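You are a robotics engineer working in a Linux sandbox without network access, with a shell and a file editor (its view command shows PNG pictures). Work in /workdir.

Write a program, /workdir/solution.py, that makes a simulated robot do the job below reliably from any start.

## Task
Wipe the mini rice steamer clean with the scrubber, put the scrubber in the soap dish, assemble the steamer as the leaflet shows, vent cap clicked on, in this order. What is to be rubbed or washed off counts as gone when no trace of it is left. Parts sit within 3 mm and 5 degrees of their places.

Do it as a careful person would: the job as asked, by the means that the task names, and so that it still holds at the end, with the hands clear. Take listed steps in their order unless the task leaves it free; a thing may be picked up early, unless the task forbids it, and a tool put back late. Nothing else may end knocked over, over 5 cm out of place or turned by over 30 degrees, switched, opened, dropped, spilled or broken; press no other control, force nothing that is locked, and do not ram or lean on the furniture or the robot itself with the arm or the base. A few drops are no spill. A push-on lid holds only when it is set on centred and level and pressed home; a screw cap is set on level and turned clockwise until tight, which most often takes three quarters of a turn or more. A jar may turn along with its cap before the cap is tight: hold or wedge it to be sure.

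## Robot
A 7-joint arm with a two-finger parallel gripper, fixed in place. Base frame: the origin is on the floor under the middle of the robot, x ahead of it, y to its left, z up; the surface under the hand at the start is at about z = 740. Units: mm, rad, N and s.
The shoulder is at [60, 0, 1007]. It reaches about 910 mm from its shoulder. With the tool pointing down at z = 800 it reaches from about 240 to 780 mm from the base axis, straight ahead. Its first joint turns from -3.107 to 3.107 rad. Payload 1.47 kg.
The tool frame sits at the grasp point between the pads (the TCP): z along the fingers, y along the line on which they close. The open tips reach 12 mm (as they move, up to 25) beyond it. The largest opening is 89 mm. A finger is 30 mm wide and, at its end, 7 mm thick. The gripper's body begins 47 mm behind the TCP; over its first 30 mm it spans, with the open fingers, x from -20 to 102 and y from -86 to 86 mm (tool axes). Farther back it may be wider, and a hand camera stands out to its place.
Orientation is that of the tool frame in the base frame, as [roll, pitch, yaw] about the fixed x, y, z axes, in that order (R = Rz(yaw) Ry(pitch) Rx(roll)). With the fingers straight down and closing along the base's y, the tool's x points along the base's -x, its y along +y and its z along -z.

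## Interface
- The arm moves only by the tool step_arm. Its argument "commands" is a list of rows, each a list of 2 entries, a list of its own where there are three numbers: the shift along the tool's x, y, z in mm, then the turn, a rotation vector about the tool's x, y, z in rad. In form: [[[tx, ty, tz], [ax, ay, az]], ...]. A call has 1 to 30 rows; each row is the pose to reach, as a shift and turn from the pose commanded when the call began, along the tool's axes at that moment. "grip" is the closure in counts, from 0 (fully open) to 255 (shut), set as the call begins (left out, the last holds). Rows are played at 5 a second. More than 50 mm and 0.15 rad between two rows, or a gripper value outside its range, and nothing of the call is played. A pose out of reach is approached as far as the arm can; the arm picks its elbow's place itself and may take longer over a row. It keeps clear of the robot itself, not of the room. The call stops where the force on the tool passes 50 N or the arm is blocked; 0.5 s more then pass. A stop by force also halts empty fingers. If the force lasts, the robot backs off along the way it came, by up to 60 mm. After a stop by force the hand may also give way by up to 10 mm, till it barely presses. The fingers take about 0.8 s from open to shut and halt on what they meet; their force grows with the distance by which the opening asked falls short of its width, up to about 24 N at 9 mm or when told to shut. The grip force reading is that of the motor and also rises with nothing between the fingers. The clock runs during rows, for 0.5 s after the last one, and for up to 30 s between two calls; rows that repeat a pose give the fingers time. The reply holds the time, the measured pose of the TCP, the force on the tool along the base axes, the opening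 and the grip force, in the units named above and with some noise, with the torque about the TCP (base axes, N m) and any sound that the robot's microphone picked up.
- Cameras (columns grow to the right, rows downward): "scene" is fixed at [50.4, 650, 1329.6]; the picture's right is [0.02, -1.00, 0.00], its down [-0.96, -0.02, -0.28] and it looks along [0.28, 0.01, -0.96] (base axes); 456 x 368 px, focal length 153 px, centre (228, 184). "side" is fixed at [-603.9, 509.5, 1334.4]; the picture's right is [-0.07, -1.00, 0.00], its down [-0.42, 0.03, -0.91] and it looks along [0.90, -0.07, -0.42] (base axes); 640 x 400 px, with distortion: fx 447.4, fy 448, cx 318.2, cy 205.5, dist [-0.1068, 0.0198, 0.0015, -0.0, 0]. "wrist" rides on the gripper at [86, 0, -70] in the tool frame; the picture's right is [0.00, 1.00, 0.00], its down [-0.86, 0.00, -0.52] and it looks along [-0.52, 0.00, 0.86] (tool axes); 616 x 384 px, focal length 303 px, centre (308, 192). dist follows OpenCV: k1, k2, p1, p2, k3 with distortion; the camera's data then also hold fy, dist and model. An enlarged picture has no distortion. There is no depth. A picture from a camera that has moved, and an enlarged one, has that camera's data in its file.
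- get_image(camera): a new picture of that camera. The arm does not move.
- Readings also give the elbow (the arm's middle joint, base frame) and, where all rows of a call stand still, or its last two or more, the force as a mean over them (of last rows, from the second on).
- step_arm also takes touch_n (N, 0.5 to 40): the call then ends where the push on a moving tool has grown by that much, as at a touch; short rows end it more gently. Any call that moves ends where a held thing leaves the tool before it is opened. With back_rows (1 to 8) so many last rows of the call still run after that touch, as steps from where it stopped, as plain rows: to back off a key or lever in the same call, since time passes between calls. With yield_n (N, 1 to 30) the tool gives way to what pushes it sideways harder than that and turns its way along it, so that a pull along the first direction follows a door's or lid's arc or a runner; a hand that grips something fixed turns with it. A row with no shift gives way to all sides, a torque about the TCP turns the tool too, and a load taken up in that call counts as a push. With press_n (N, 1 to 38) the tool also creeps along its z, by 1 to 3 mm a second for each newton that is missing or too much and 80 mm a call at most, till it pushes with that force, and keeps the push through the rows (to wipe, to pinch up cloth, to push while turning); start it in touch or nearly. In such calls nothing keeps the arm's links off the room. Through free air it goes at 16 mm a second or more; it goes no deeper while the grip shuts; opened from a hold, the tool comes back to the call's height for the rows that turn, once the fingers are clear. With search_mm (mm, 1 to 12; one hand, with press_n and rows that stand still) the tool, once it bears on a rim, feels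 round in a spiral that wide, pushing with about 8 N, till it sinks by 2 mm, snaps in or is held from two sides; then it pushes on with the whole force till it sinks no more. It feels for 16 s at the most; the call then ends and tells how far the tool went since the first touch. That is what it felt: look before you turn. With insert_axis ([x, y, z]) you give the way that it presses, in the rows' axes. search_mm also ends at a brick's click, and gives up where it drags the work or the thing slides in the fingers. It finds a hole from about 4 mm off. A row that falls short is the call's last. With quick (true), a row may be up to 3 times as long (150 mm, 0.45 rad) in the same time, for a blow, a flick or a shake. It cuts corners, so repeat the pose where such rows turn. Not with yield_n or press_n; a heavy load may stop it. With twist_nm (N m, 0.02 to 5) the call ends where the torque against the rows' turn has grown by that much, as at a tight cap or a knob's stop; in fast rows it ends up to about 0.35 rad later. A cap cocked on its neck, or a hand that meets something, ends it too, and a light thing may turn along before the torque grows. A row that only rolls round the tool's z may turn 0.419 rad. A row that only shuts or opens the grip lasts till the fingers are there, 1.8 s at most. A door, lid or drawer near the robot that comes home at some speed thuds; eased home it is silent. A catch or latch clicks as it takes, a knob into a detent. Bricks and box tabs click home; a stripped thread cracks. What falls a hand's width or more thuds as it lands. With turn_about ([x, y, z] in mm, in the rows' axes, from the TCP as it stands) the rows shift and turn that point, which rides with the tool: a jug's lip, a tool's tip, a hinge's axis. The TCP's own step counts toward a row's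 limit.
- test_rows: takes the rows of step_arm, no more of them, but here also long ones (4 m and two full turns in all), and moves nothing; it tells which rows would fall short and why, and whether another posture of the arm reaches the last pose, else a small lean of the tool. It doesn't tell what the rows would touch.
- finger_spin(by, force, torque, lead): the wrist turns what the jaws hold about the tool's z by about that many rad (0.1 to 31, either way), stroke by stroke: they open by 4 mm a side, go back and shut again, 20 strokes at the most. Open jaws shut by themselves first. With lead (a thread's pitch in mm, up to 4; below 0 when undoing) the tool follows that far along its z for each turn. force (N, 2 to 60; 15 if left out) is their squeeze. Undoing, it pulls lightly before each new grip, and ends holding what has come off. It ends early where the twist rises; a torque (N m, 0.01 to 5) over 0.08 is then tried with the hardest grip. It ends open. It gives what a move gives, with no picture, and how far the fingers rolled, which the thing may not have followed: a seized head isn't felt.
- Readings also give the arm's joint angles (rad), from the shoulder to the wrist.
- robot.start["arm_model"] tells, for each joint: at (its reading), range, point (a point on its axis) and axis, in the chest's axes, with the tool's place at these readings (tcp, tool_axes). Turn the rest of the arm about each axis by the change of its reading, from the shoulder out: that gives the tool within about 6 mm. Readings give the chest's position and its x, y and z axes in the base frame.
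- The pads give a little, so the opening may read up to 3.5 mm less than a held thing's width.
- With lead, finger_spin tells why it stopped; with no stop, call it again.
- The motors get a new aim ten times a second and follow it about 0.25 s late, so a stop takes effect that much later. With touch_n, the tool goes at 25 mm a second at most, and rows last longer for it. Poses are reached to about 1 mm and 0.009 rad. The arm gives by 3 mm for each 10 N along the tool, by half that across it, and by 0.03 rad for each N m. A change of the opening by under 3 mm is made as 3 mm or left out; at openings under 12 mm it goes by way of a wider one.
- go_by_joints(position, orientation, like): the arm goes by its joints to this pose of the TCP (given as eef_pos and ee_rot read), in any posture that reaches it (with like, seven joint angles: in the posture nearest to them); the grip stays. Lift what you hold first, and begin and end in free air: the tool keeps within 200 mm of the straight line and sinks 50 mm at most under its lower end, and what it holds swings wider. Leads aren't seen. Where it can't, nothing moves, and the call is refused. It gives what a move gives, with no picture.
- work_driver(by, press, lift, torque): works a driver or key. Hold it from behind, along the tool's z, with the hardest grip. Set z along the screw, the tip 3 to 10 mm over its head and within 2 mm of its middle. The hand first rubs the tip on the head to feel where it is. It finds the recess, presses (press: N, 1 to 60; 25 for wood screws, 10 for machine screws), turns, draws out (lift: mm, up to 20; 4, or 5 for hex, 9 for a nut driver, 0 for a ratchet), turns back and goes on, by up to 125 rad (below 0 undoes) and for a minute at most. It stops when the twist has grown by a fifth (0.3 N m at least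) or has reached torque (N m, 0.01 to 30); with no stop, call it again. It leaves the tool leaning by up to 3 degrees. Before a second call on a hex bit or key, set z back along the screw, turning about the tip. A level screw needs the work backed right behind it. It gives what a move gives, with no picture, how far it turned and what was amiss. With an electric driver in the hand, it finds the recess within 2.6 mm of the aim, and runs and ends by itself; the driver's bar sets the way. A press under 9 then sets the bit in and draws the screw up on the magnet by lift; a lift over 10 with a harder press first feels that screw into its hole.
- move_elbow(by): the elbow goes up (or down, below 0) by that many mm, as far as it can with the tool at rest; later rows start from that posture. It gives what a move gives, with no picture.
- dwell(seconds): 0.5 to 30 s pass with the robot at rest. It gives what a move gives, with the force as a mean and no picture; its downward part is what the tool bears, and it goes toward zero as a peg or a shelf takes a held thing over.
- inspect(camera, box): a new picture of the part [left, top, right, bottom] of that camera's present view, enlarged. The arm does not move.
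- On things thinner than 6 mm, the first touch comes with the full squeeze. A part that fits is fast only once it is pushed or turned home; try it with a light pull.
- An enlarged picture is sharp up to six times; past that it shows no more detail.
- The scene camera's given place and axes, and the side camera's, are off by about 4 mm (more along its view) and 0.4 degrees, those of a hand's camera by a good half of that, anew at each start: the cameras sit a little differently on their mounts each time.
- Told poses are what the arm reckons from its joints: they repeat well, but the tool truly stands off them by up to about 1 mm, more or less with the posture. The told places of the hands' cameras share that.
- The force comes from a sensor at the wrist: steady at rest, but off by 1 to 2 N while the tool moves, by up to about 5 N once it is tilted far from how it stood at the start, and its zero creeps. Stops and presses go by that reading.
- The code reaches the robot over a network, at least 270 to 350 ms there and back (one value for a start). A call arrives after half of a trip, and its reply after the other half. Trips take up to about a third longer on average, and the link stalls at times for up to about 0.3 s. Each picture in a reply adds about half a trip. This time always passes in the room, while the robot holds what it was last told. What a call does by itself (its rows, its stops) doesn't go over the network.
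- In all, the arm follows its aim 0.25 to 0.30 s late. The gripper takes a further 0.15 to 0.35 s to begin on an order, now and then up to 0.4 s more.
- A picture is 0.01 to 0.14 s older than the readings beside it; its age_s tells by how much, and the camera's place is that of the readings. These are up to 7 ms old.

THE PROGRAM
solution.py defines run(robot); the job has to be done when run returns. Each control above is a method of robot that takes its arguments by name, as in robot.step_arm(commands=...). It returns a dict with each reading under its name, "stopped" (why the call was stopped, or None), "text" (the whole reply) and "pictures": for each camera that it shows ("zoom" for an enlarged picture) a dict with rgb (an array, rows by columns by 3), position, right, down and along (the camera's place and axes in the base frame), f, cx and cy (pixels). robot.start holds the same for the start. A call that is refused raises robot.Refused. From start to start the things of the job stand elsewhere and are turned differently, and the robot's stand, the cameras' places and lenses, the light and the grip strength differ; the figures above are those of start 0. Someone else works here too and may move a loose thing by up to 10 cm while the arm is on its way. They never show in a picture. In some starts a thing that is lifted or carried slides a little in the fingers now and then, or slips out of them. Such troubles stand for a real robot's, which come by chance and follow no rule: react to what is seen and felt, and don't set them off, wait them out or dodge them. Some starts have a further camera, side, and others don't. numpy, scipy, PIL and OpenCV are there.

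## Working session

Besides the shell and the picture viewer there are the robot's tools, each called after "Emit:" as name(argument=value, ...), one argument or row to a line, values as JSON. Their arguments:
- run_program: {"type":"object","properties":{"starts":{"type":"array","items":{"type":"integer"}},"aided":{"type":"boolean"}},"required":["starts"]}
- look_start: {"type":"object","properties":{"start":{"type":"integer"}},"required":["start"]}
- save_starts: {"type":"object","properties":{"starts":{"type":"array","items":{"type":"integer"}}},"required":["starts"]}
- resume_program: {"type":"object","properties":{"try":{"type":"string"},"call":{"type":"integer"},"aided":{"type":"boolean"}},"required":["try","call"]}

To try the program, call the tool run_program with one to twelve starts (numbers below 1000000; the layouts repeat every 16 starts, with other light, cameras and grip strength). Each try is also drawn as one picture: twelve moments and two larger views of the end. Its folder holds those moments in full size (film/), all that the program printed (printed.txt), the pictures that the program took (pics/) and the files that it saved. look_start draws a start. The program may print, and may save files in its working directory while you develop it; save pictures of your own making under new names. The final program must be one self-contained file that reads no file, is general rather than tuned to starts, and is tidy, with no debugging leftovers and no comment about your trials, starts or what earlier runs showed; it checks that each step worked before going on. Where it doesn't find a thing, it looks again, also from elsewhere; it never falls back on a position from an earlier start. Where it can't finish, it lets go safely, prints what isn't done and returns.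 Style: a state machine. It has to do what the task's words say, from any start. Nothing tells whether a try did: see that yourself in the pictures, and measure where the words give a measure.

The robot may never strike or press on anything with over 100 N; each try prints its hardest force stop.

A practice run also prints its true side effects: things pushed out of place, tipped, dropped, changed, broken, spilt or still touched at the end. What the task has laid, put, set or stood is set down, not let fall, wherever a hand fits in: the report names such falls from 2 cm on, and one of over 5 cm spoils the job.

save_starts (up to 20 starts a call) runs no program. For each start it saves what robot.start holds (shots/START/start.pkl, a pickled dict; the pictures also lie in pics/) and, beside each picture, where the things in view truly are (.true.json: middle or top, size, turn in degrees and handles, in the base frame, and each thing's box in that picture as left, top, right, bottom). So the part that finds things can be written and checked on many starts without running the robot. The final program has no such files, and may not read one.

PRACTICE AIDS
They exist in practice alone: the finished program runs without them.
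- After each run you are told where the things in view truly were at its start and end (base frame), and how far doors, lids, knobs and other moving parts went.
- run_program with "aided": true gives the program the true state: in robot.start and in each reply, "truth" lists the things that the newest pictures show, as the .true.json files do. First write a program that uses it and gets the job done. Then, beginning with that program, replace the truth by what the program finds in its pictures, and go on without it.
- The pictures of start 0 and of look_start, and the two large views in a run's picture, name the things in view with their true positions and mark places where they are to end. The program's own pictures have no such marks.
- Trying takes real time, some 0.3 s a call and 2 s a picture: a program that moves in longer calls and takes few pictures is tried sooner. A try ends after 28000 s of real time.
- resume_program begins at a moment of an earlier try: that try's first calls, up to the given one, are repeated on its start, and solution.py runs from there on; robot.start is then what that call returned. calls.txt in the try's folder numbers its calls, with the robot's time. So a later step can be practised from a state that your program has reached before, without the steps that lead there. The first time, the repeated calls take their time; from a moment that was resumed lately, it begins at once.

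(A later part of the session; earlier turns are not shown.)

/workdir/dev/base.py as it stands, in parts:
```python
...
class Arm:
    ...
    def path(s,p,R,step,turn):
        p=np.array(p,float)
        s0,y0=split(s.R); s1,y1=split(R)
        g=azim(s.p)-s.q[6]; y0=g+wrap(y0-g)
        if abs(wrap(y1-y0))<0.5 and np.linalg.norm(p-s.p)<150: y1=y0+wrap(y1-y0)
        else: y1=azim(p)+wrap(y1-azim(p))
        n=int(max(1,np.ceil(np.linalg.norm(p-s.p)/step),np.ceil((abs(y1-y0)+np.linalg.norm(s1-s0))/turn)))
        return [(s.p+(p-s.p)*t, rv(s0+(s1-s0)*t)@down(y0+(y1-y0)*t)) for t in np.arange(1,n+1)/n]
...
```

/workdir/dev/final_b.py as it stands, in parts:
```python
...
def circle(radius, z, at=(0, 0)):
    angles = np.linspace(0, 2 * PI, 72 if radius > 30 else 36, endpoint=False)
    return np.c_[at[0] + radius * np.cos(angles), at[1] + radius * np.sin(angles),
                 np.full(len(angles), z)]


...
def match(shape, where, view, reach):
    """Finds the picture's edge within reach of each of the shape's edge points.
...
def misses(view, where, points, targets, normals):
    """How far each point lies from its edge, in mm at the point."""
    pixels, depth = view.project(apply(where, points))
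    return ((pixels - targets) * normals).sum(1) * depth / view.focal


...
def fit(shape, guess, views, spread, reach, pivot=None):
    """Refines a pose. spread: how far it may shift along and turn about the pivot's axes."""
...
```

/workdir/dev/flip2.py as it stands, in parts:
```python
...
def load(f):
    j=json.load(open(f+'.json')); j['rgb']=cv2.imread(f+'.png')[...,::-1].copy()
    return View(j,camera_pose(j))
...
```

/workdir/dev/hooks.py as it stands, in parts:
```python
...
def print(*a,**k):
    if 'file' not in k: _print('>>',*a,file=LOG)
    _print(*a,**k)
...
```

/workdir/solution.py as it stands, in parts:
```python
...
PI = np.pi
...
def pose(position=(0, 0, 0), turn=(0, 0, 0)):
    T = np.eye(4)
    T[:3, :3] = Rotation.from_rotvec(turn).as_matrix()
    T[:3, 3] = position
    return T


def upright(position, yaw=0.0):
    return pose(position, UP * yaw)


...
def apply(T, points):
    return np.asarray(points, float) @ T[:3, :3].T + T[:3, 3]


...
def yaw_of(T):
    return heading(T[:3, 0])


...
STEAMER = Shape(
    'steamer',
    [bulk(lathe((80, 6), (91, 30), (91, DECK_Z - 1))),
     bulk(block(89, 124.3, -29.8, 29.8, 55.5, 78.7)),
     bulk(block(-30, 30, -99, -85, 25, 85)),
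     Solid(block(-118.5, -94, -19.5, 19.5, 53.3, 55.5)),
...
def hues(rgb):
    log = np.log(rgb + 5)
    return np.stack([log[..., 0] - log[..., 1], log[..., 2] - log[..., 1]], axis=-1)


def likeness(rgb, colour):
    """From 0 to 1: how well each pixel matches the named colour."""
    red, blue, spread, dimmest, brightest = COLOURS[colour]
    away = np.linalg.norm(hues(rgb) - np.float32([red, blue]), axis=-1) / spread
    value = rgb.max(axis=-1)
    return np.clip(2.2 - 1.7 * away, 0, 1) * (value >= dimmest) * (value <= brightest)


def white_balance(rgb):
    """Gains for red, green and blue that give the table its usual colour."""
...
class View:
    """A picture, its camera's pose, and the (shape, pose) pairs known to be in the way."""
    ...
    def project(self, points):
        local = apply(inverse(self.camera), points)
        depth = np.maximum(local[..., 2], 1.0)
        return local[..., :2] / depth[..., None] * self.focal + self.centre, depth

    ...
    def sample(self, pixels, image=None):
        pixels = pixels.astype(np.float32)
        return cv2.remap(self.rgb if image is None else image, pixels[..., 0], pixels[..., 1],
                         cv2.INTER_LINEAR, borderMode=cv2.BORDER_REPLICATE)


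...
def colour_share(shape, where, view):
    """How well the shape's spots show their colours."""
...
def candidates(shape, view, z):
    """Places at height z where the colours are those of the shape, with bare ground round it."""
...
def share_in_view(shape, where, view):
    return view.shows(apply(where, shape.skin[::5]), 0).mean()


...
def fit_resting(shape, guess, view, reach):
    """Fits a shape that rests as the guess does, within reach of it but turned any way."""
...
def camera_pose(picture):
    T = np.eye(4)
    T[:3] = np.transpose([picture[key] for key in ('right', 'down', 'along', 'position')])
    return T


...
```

View /workdir/v/a.png

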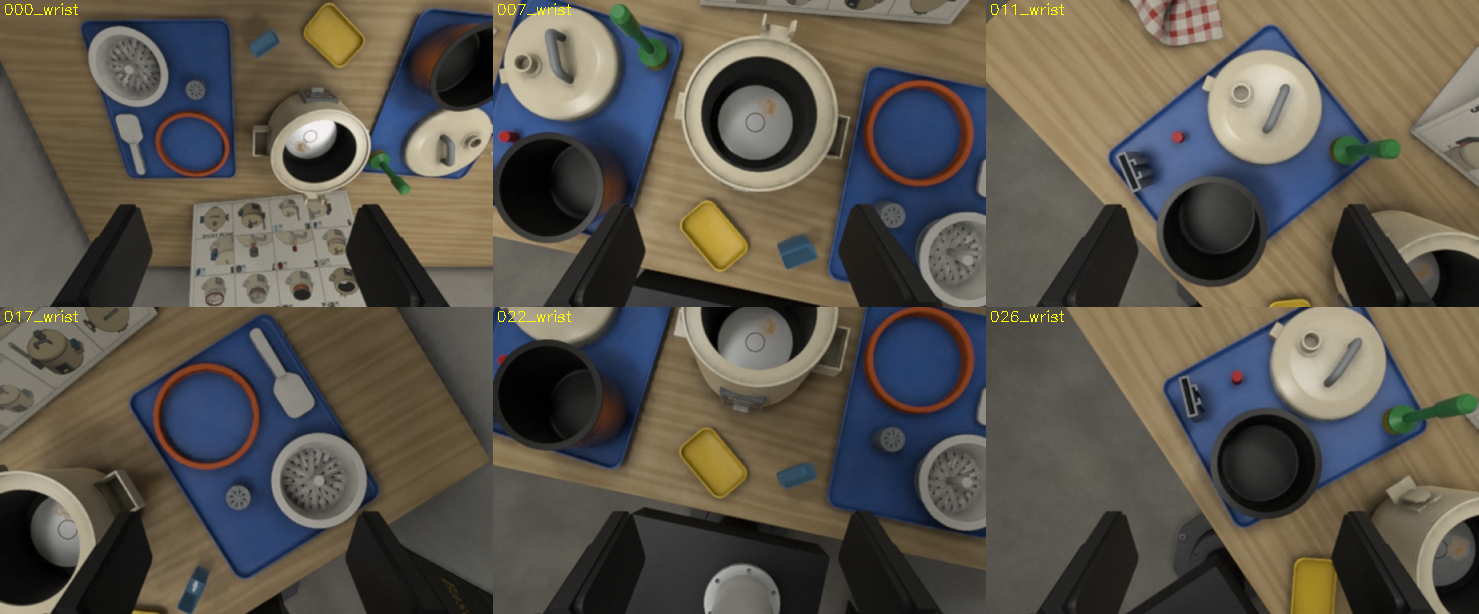

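```bash
cd /workdir; cat src/40_arm.py | sed -n 1,253p
```

```text
# ---------------------------------------------------------------------------------------
# The arm
# ---------------------------------------------------------------------------------------

class Chain:
    """The arm's joints, to tell which poses it reaches and in what posture."""

    def __init__(self, start):
        model = start['arm_model']
        chest = np.eye(4)
        chest[:3, :3], chest[:3, 3] = np.transpose(start['chest axes']), start['chest position']
        self.at = np.array(model['at'])
        self.low, self.high = np.transpose(model['range'])
        self.low[3], self.low[5] = 0.55, -0.3  # never stretched out, the wrist never bent back
        self.points = apply(chest, model['point'])
        self.axes = unit(np.array(model['axis']) @ chest[:3, :3].T)
        self.tool = chest @ pose(model['tcp'],
                                 Rotation.from_matrix(np.transpose(model['tool_axes'])).as_rotvec())
        self.shoulder = self.points[0]

    def azimuth(self, point):
        return heading(point - self.shoulder)

    def radius(self, point):
        return np.hypot(*(point - self.shoulder)[:2])

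    def links(self, joints):
        """The tool's pose, and a point on each joint's axis and its direction."""
        turns = Rotation.from_rotvec(self.axes * (joints - self.at)[:, None]).as_matrix()
        T, points, axes = np.eye(4), np.zeros((7, 3)), np.zeros((7, 3))
        for i in range(7):
            points[i], axes[i] = apply(T, self.points[i]), T[:3, :3] @ self.axes[i]
            T[:3, 3] += T[:3, :3] @ (self.points[i] - turns[i] @ self.points[i])
            T[:3, :3] = T[:3, :3] @ turns[i]
        return T @ self.tool, points, axes

    def forearm(self, joints):
        """The centres and radii of balls that hold the forearm, however it is turned."""
        _, points, axes = self.links(joints)
        return zip(points[5] - np.outer([0, 70, 150, 240], axes[4]), (100, 100, 75, 65))

    def solve(self, tool, joints, fixed):
        """Joint angles for a pose, from a first guess of which one joint stays as it is."""
        joints, free = np.array(joints, float), np.arange(7) != fixed
        scale = np.array([1, 1, 1, 250, 250, 250])
        for _ in range(40):
            T, points, axes = self.links(joints)
            miss = np.r_[tool[:3, 3] - T[:3, 3], turn_of(tool @ inverse(T))] * scale
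            if np.abs(miss).max() < 0.3:
                return np.r_[joints[:6], wrap(joints[6])]
            J = np.vstack([np.cross(axes, T[:3, 3] - points).T, axes.T])[:, free] * scale[:, None]
            step = J.T @ np.linalg.solve(J @ J.T + 10 * np.eye(6), miss)
            joints[free] += step * min(1, 0.4 / np.abs(step).max())
        return None

    def posture(self, tool, margin=0.0):
        """Joint angles for a pose, the elbow as upright as the wrist's range allows, or None."""
        azimuth = self.azimuth(tool[:3, 3])
        joints = self.solve(tool, [azimuth, 0.1, 0, 1.7, 0, 1.35, azimuth - lean_and_yaw(tool)[1]], 2)
        limit = self.high[6] - 0.12
        if joints is not None and abs(joints[6]) > limit:
            joints = self.solve(tool, np.r_[joints[:6], np.sign(joints[6]) * limit], 6)
        if joints is None or np.minimum(joints - self.low, self.high - joints).min() < margin:
            return None
        return joints

    def drawn_in(self, tool, margin, most):
        """The pose moved toward the robot till it is in reach, by most mm at most."""
        inward = -level(self.azimuth(tool[:3, 3]))
        for by in np.arange(0, min(most, self.radius(tool[:3, 3]) - 300), 4):
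            if self.posture(shifted(tool, inward * by), margin) is not None:
                return shifted(tool, inward * by)
        return tool


class Trouble(Exception):
    """A step did not go as it should have."""


class Arm:
    OPEN = 88.9

    def __init__(self, robot):
        self.robot, self.chain, self.sounds = robot, Chain(robot.start), []
        self.note(robot.start)

    def note(self, reply):
        """Keeps the readings, and tells whether the call ran to its end."""
        self.tool = pose(reply['eef_pos'], Rotation.from_euler('xyz', reply['ee_rot']).as_rotvec())
        self.joints, self.force = np.array(reply['joint angles']), np.array(reply['force'])
        self.gap, self.rested, self.stopped = reply['finger_gap'], False, reply.get('stopped')
        self.sounds += re.findall(r'heard: *(.*)', reply.get('text', ''))
        return not self.stopped

    def has_clicked(self):
        return bool(re.search('snap|click', ' '.join(self.sounds)))

    def has_collided(self):
        return bool(re.search('limit|blocked', self.stopped or ''))

    def rest(self):
        if not self.rested:
            self.note(self.robot.dwell(seconds=0.5))
            self.rested = True

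    def is_at(self, target):
        return distance(self.tool, target) < 8 and angle_between(self.tool, target) < 0.04

    def play(self, poses, **options):
        """Goes through the poses, a row each. False if it was stopped or fell short."""
        for first in range(0, len(poses), 30):
            batch = poses[first:first + 30]
            local = [inverse(self.tool) @ T for T in batch]
            rows = [[T[:3, 3].tolist(), turn_of(T).tolist()] for T in local]
            if not (self.note(self.robot.step_arm(commands=rows, **options)) and self.is_at(batch[-1])):
                return False
        return True

    def slide(self, target, step, **options):
        """Goes along a straight line, by step mm in each row."""
        return self.play(line(self.tool, target, step), **options)

    def follow(self, poses):
        """A move through free air. One that begins under load takes a second go."""
        if not self.play(poses) and (self.stopped or not self.slide(poses[-1], 20)):
            raise Trouble(self.stopped or 'the arm fell short')

    def move(self, target, step=30.0):
        self.follow(line(self.tool, target, step))

    def align(self, target):
        """A short move that is corrected till the readings agree with it."""
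        for _ in range(2):
            if distance(self.tool, target) < 0.9 and angle_between(self.tool, target) < 0.008:
                return
            self.move(target, 10)
            self.rest()

    def arc(self, target, joints, bend):
        """Poses that lead round the shoulder to the target, bent inward by so many mm.
        The wrist unwinds on the way."""
        ends = []
        for tool, roll in ((self.tool, self.joints[6]), (target, joints[6])):
            place, (lean, yaw) = tool[:3, 3], lean_and_yaw(tool)
            azimuth = self.chain.azimuth(place)
            ends.append(np.r_[azimuth, self.chain.radius(place), place[2],
                              azimuth - roll - wrap(azimuth - yaw - roll),
                              apply(upright((0, 0, 0), -yaw), lean)])
        change = ends[1] - ends[0]
        length = np.linalg.norm(change[:3] * [max(ends[0][1], ends[1][1]), 1, 1]) + PI * bend
        count = int(max(length / 35, (abs(change[3]) + np.linalg.norm(change[4:])) / 0.09)) + 1
        shares = np.arange(1, count + 1) / count
        rows = ends[0] + np.outer(shares, change)
        rows[:, 1] -= bend * np.sin(PI * shares)
        return [tool_pose(self.chain.shoulder * [1, 1, 0] + level(azimuth) * radius + UP * z,
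                          yaw, apply(upright((0, 0, 0), yaw), lean))
                for azimuth, radius, z, yaw, *lean in rows]

    def swing_to(self, target):
        """A long move through free air, which ends in about the planned posture."""
        joints = self.chain.posture(target)
        if joints is None:
            raise Trouble('a pose is out of reach')
        if abs(self.joints[2] * self.joints[1]) > 0.2:
            self.note(self.robot.move_elbow(by=150))
        for bend in 0, 30, 60, 100, 150, 0:
            poses = self.arc(target, joints, bend)
            if all(self.chain.posture(tool, 0.1) is not None for tool in poses[2:-1:3]):
                break
        if self.play(poses) and np.abs(joints - self.joints)[3:].max() < 0.3:
            return
        if not self.stopped:
            with contextlib.suppress(self.robot.Refused):
                self.note(self.robot.go_by_joints(
                    position=target[:3, 3].tolist(), like=joints.tolist(),
                    orientation=Rotation.from_matrix(target[:3, :3]).as_euler('xyz').tolist()))
        if self.stopped or not self.is_at(target):
            raise Trouble(self.stopped or 'the arm fell short')

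    def set_gap(self, gap):
        counts = int(np.clip(round((self.OPEN - gap) / self.OPEN * 255), 0, 255))
        self.play([self.tool] * 4, grip=counts)


def camera_pose(picture):
    T = np.eye(4)
    T[:3] = np.transpose([picture[key] for key in ('right', 'down', 'along', 'position')])
    return T


class Camera:
    """The camera on the wrist."""

    def __init__(self, robot, arm):
        self.robot, self.arm, self.gains = robot, arm, 1.0
        self.blank = robot.start['pictures']['wrist']
        self.mount = inverse(arm.tool) @ camera_pose(self.blank)

    def view_of(self, picture, screens):
        fingers = (hand(round(self.arm.gap), whole=False), self.arm.tool)
        return View(picture, self.arm.tool @ self.mount, self.gains, [fingers, *screens])

    def wide(self, screens=(), balance=False):
        self.arm.rest()
        picture = self.robot.get_image(camera='wrist')['pictures']['wrist']
        if balance:
            self.gains = white_balance(picture['rgb'])
        return self.view_of(picture, screens)

    def close_up(self, points, margin, screens=()):
        """A picture enlarged to show the points, and margin mm round them."""
        self.arm.rest()
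        frame = self.view_of(self.blank, ())
        pixels, depth = frame.project(points)
        size, border = np.array(frame.rgb.shape[1::-1]), (margin * frame.focal / depth)[:, None]
        low = np.clip((pixels - border).min(axis=0), 0, size - 64)
        high = np.clip((pixels + border).max(axis=0), low + 64, size)
        if ((high - low) / size).max() > 0.85:
            return self.wide(screens)
        box = [int(edge) for edge in (*low, *high)]
        return self.view_of(self.robot.inspect(camera='wrist', box=box)['pictures']['zoom'], screens)

    def aim(self, point, away, yaw, lean):
        """The tool's pose that has the camera look at a point from so far away."""
        tool = tool_pose((0, 0, 0), yaw, lean_toward(yaw, lean))
        camera = tool @ self.mount
        return shifted(tool, point - away * camera[:3, 2] - camera[:3, 3])

    def calibrate(self, shape, guess, views):
        """Finds how the camera truly sits, from several views of one upright thing.
        Gives that thing's fit."""
        cameras = [view.camera for view in views]
        spread = np.array([2.5, 2.5, 5, 0.006, 0.006, 0.006, 8, 8, 8, 0.05])
        alone = [best_fit(shape, scan(shape, [guess], view, 16), view, (8, 8, 6, 0, 0, 0.03))
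                 for view in views]
        matches = [match(shape, found.pose, view, 1.2) for found, view in zip(alone, views)]

        def placed(x):
            for view, camera in zip(views, cameras):
                view.camera = camera @ pose(x[:3], x[3:6])
            return shifted(turned(shape, guess, UP * x[9]), x[6:9])

        x = np.zeros(10)
        for scale in (10, 3, 1, 0.5, 0.35):
            x = adjust(lambda y: all_misses(views, placed(y), matches), spread, x, scale, 400)
            if scale < 3:
                matches = [match(shape, placed(x), view, 2 * scale) for view in views]
        found = fit(shape, placed(x), views, (1, 1, 1, 0, 0, 0.01), 1)
        if found.good(0.8):
            self.mount = self.mount @ pose(x[:3], x[3:6])
        return found
```

```bash
cd /workdir; cat > dev/q1.py <<'E'
import sys,json
sys.path.insert(0,'/workdir')
from solution import *
f='runs/045_start5121/pics/007_wrist.png'
j=json.load(open(f[:-3]+'json')); j['rgb']=cv2.imread(f)[...,::-1].copy()
print({k:v for k,v in j.items() if k!='rgb'})
g=white_balance(j['rgb']); print(g)
v=View(j,camera_pose(j),g,[])
T=upright((470,65,740),-PI/2)
for c,sp in STEAMER.spots.items():
    px=v.project(apply(T,sp))[0]; rgb=v.sample(px[None]); print(c, rgb[0].round(0).tolist(), hues(rgb)[0].round(2).tolist(), likeness(rgb,c).round(2))
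cs=candidates(STEAMER,v,740); print([c[:3,3] for c in cs])
for c in cs:
    F=fit_resting(STEAMER,c,v,10); print(F.pose[:3,3],np.degrees(yaw_of(F.pose)),F.share,F.count,colour_share(STEAMER,F.pose,v),share_in_view(STEAMER,F.pose,v))
E
OMP_NUM_THREADS=1 python dev/q1.py
```

```text
{'position': [415.2, 80.1, 1160.6], 'right': [0.2064, -0.9785, 0.0005], 'down': [-0.9785, -0.2064, -0.0048], 'along': [0.0048, 0.0005, -1.0], 'f': 302.8, 'cx': 308.0, 'cy': 192.0, 'age_s': 0.036}
[0.9972604 1.        0.9844905]
cream [[164.0, 155.0, 129.0], [176.0, 167.0, 140.0], [184.0, 173.0, 145.0], [178.0, 170.0, 142.0], [194.0, 185.0, 156.0], [201.0, 193.0, 166.0], [199.0, 190.0, 163.0], [200.0, 190.0, 161.0], [200.0, 191.0, 161.0], [192.0, 183.0, 153.0], [182.0, 173.0, 145.0], [167.0, 158.0, 133.0]] [[0.05000000074505806, -0.18000000715255737], [0.05000000074505806, -0.17000000178813934], [0.05000000074505806, -0.17000000178813934], [0.05000000074505806, -0.18000000715255737], [0.05000000074505806, -0.17000000178813934], [0.03999999910593033, -0.15000000596046448], [0.05000000074505806, -0.15000000596046448], [0.05000000074505806, -0.1599999964237213], [0.05000000074505806, -0.1599999964237213], [0.05000000074505806, -0.17000000178813934], [0.05000000074505806, -0.18000000715255737], [0.05000000074505806, -0.17000000178813934]] [[1. 1. 1. 1. 1. 1. 1. 1. 1. 1. 1. 1.]]
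dark [[33.0, 33.0, 31.0], [30.0, 29.0, 27.0], [27.0, 27.0, 24.0], [26.0, 25.0, 22.0], [26.0, 27.0, 25.0], [28.0, 28.0, 26.0], [29.0, 28.0, 27.0], [8.0, 9.0, 7.0], [17.0, 17.0, 16.0], [21.0, 21.0, 19.0], [26.0, 25.0, 24.0], [37.0, 38.0, 35.0]] [[0.0, -0.05000000074505806], [0.029999999329447746, -0.07000000029802322], [0.009999999776482582, -0.07999999821186066], [0.029999999329447746, -0.07999999821186066], [-0.0, -0.03999999910593033], [0.009999999776482582, -0.05000000074505806], [0.0, -0.05999999865889549], [-0.07000000029802322, -0.12999999523162842], [0.0, -0.07000000029802322], [0.009999999776482582, -0.07000000029802322], [0.009999999776482582, -0.029999999329447746], [-0.009999999776482582, -0.05999999865889549]] [[1. 1. 1. 1. 1. 1. 1. 1. 1. 1. 1. 1.]]
[array([472.65252923,  71.01937945, 734.        ])]
[468.25465632  62.20085025 738.47599709] -88.47063699427048 0.547945205479452 219 0.9945647 1.0
```

```bash
cd /workdir; cat >> dev/q1.py <<'E'
def draw(F,name):
    img=np.clip(v.rgb,0,255).astype(np.uint8)[...,::-1].copy(); S=5
    img=cv2.resize(img,None,fx=S,fy=S,interpolation=cv2.INTER_CUBIC)
    m=match(STEAMER,F.pose,v,0.8)
    px=v.project(apply(F.pose,m[0]))[0]; r=misses(v,F.pose,m[0],m[1],m[2])
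    for p,t,ok,e in zip(px,m[1],m[3],r):
        col=(0,255,0) if ok and abs(e)<1.37 else (0,0,255)
        cv2.circle(img,tuple(((p+.5)*S).astype(int).tolist()),2,col,-1)
    cv2.imwrite(name,img[0:260*S,210*S:470*S])
draw(F,'v/a.png')
for sp in (8,8,2.5,0,0,.15),(8,8,6,0,0,.15),(8,8,15,0,0,.15):
  for r in 3,7:
    G=fit(STEAMER,F.pose,[v],sp,r); print(sp,r,G.pose[:3,3].round(1),np.degrees(yaw_of(G.pose)).round(1),round(G.share,2),G.count)
for z in 728,732,736,740,744,748,752:
    for c in candidates(STEAMER,v,z):
        G=fit_resting(STEAMER,c,v,10); print(z,G.pose[:3,3].round(1),np.degrees(yaw_of(G.pose)).round(1),round(G.share,2),G.count)
E
rm -f v/a.png; OMP_NUM_THREADS=1 python dev/q1.py | tail -14; grep -n "table_z" src/50_plan.py
```

```text
[468.25465632  62.20085025 738.47599709] -88.47063699427048 0.547945205479452 219 0.9945647 1.0
(8, 8, 2.5, 0, 0, 0.15) 3 [468.   62.9 740.6] -88.5 0.58 219
(8, 8, 2.5, 0, 0, 0.15) 7 [467.8  64.6 745. ] -89.1 0.67 217
(8, 8, 6, 0, 0, 0.15) 3 [467.9  63.  741. ] -88.4 0.6 219
(8, 8, 6, 0, 0, 0.15) 7 [467.8  64.6 745.7] -89.0 0.68 217
(8, 8, 15, 0, 0, 0.15) 3 [467.9  63.  741. ] -88.4 0.6 219
(8, 8, 15, 0, 0, 0.15) 7 [467.5  66.5 750.9] -90.1 0.93 217
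728 [468.   69.2 728.1] 4.7 0.47 227
732 [468.2  62.1 738.3] -88.4 0.54 219
736 [468.3  62.2 738.4] -88.4 0.55 219
740 [468.3  62.2 738.5] -88.5 0.55 219
744 [467.8  64.6 745.1] -89.1 0.68 217
748 [467.8  64.6 745.1] -89.0 0.67 217
752 [467.6  66.6 750.8] -90.1 0.93 217
79:        self.chain, self.table_z = chain, 740.0
114:        return max([self.table_z + 150] + [apply(where, shape.points)[:, 2].max()
131:        return min(min(np.linalg.norm(points - centre, axis=1).min(), centre[2] - self.table_z) - radius
139:        if lean_of(tool) > 1.0 or beyond > 150 or points[:, 2].min() < self.table_z + 0.5:
```

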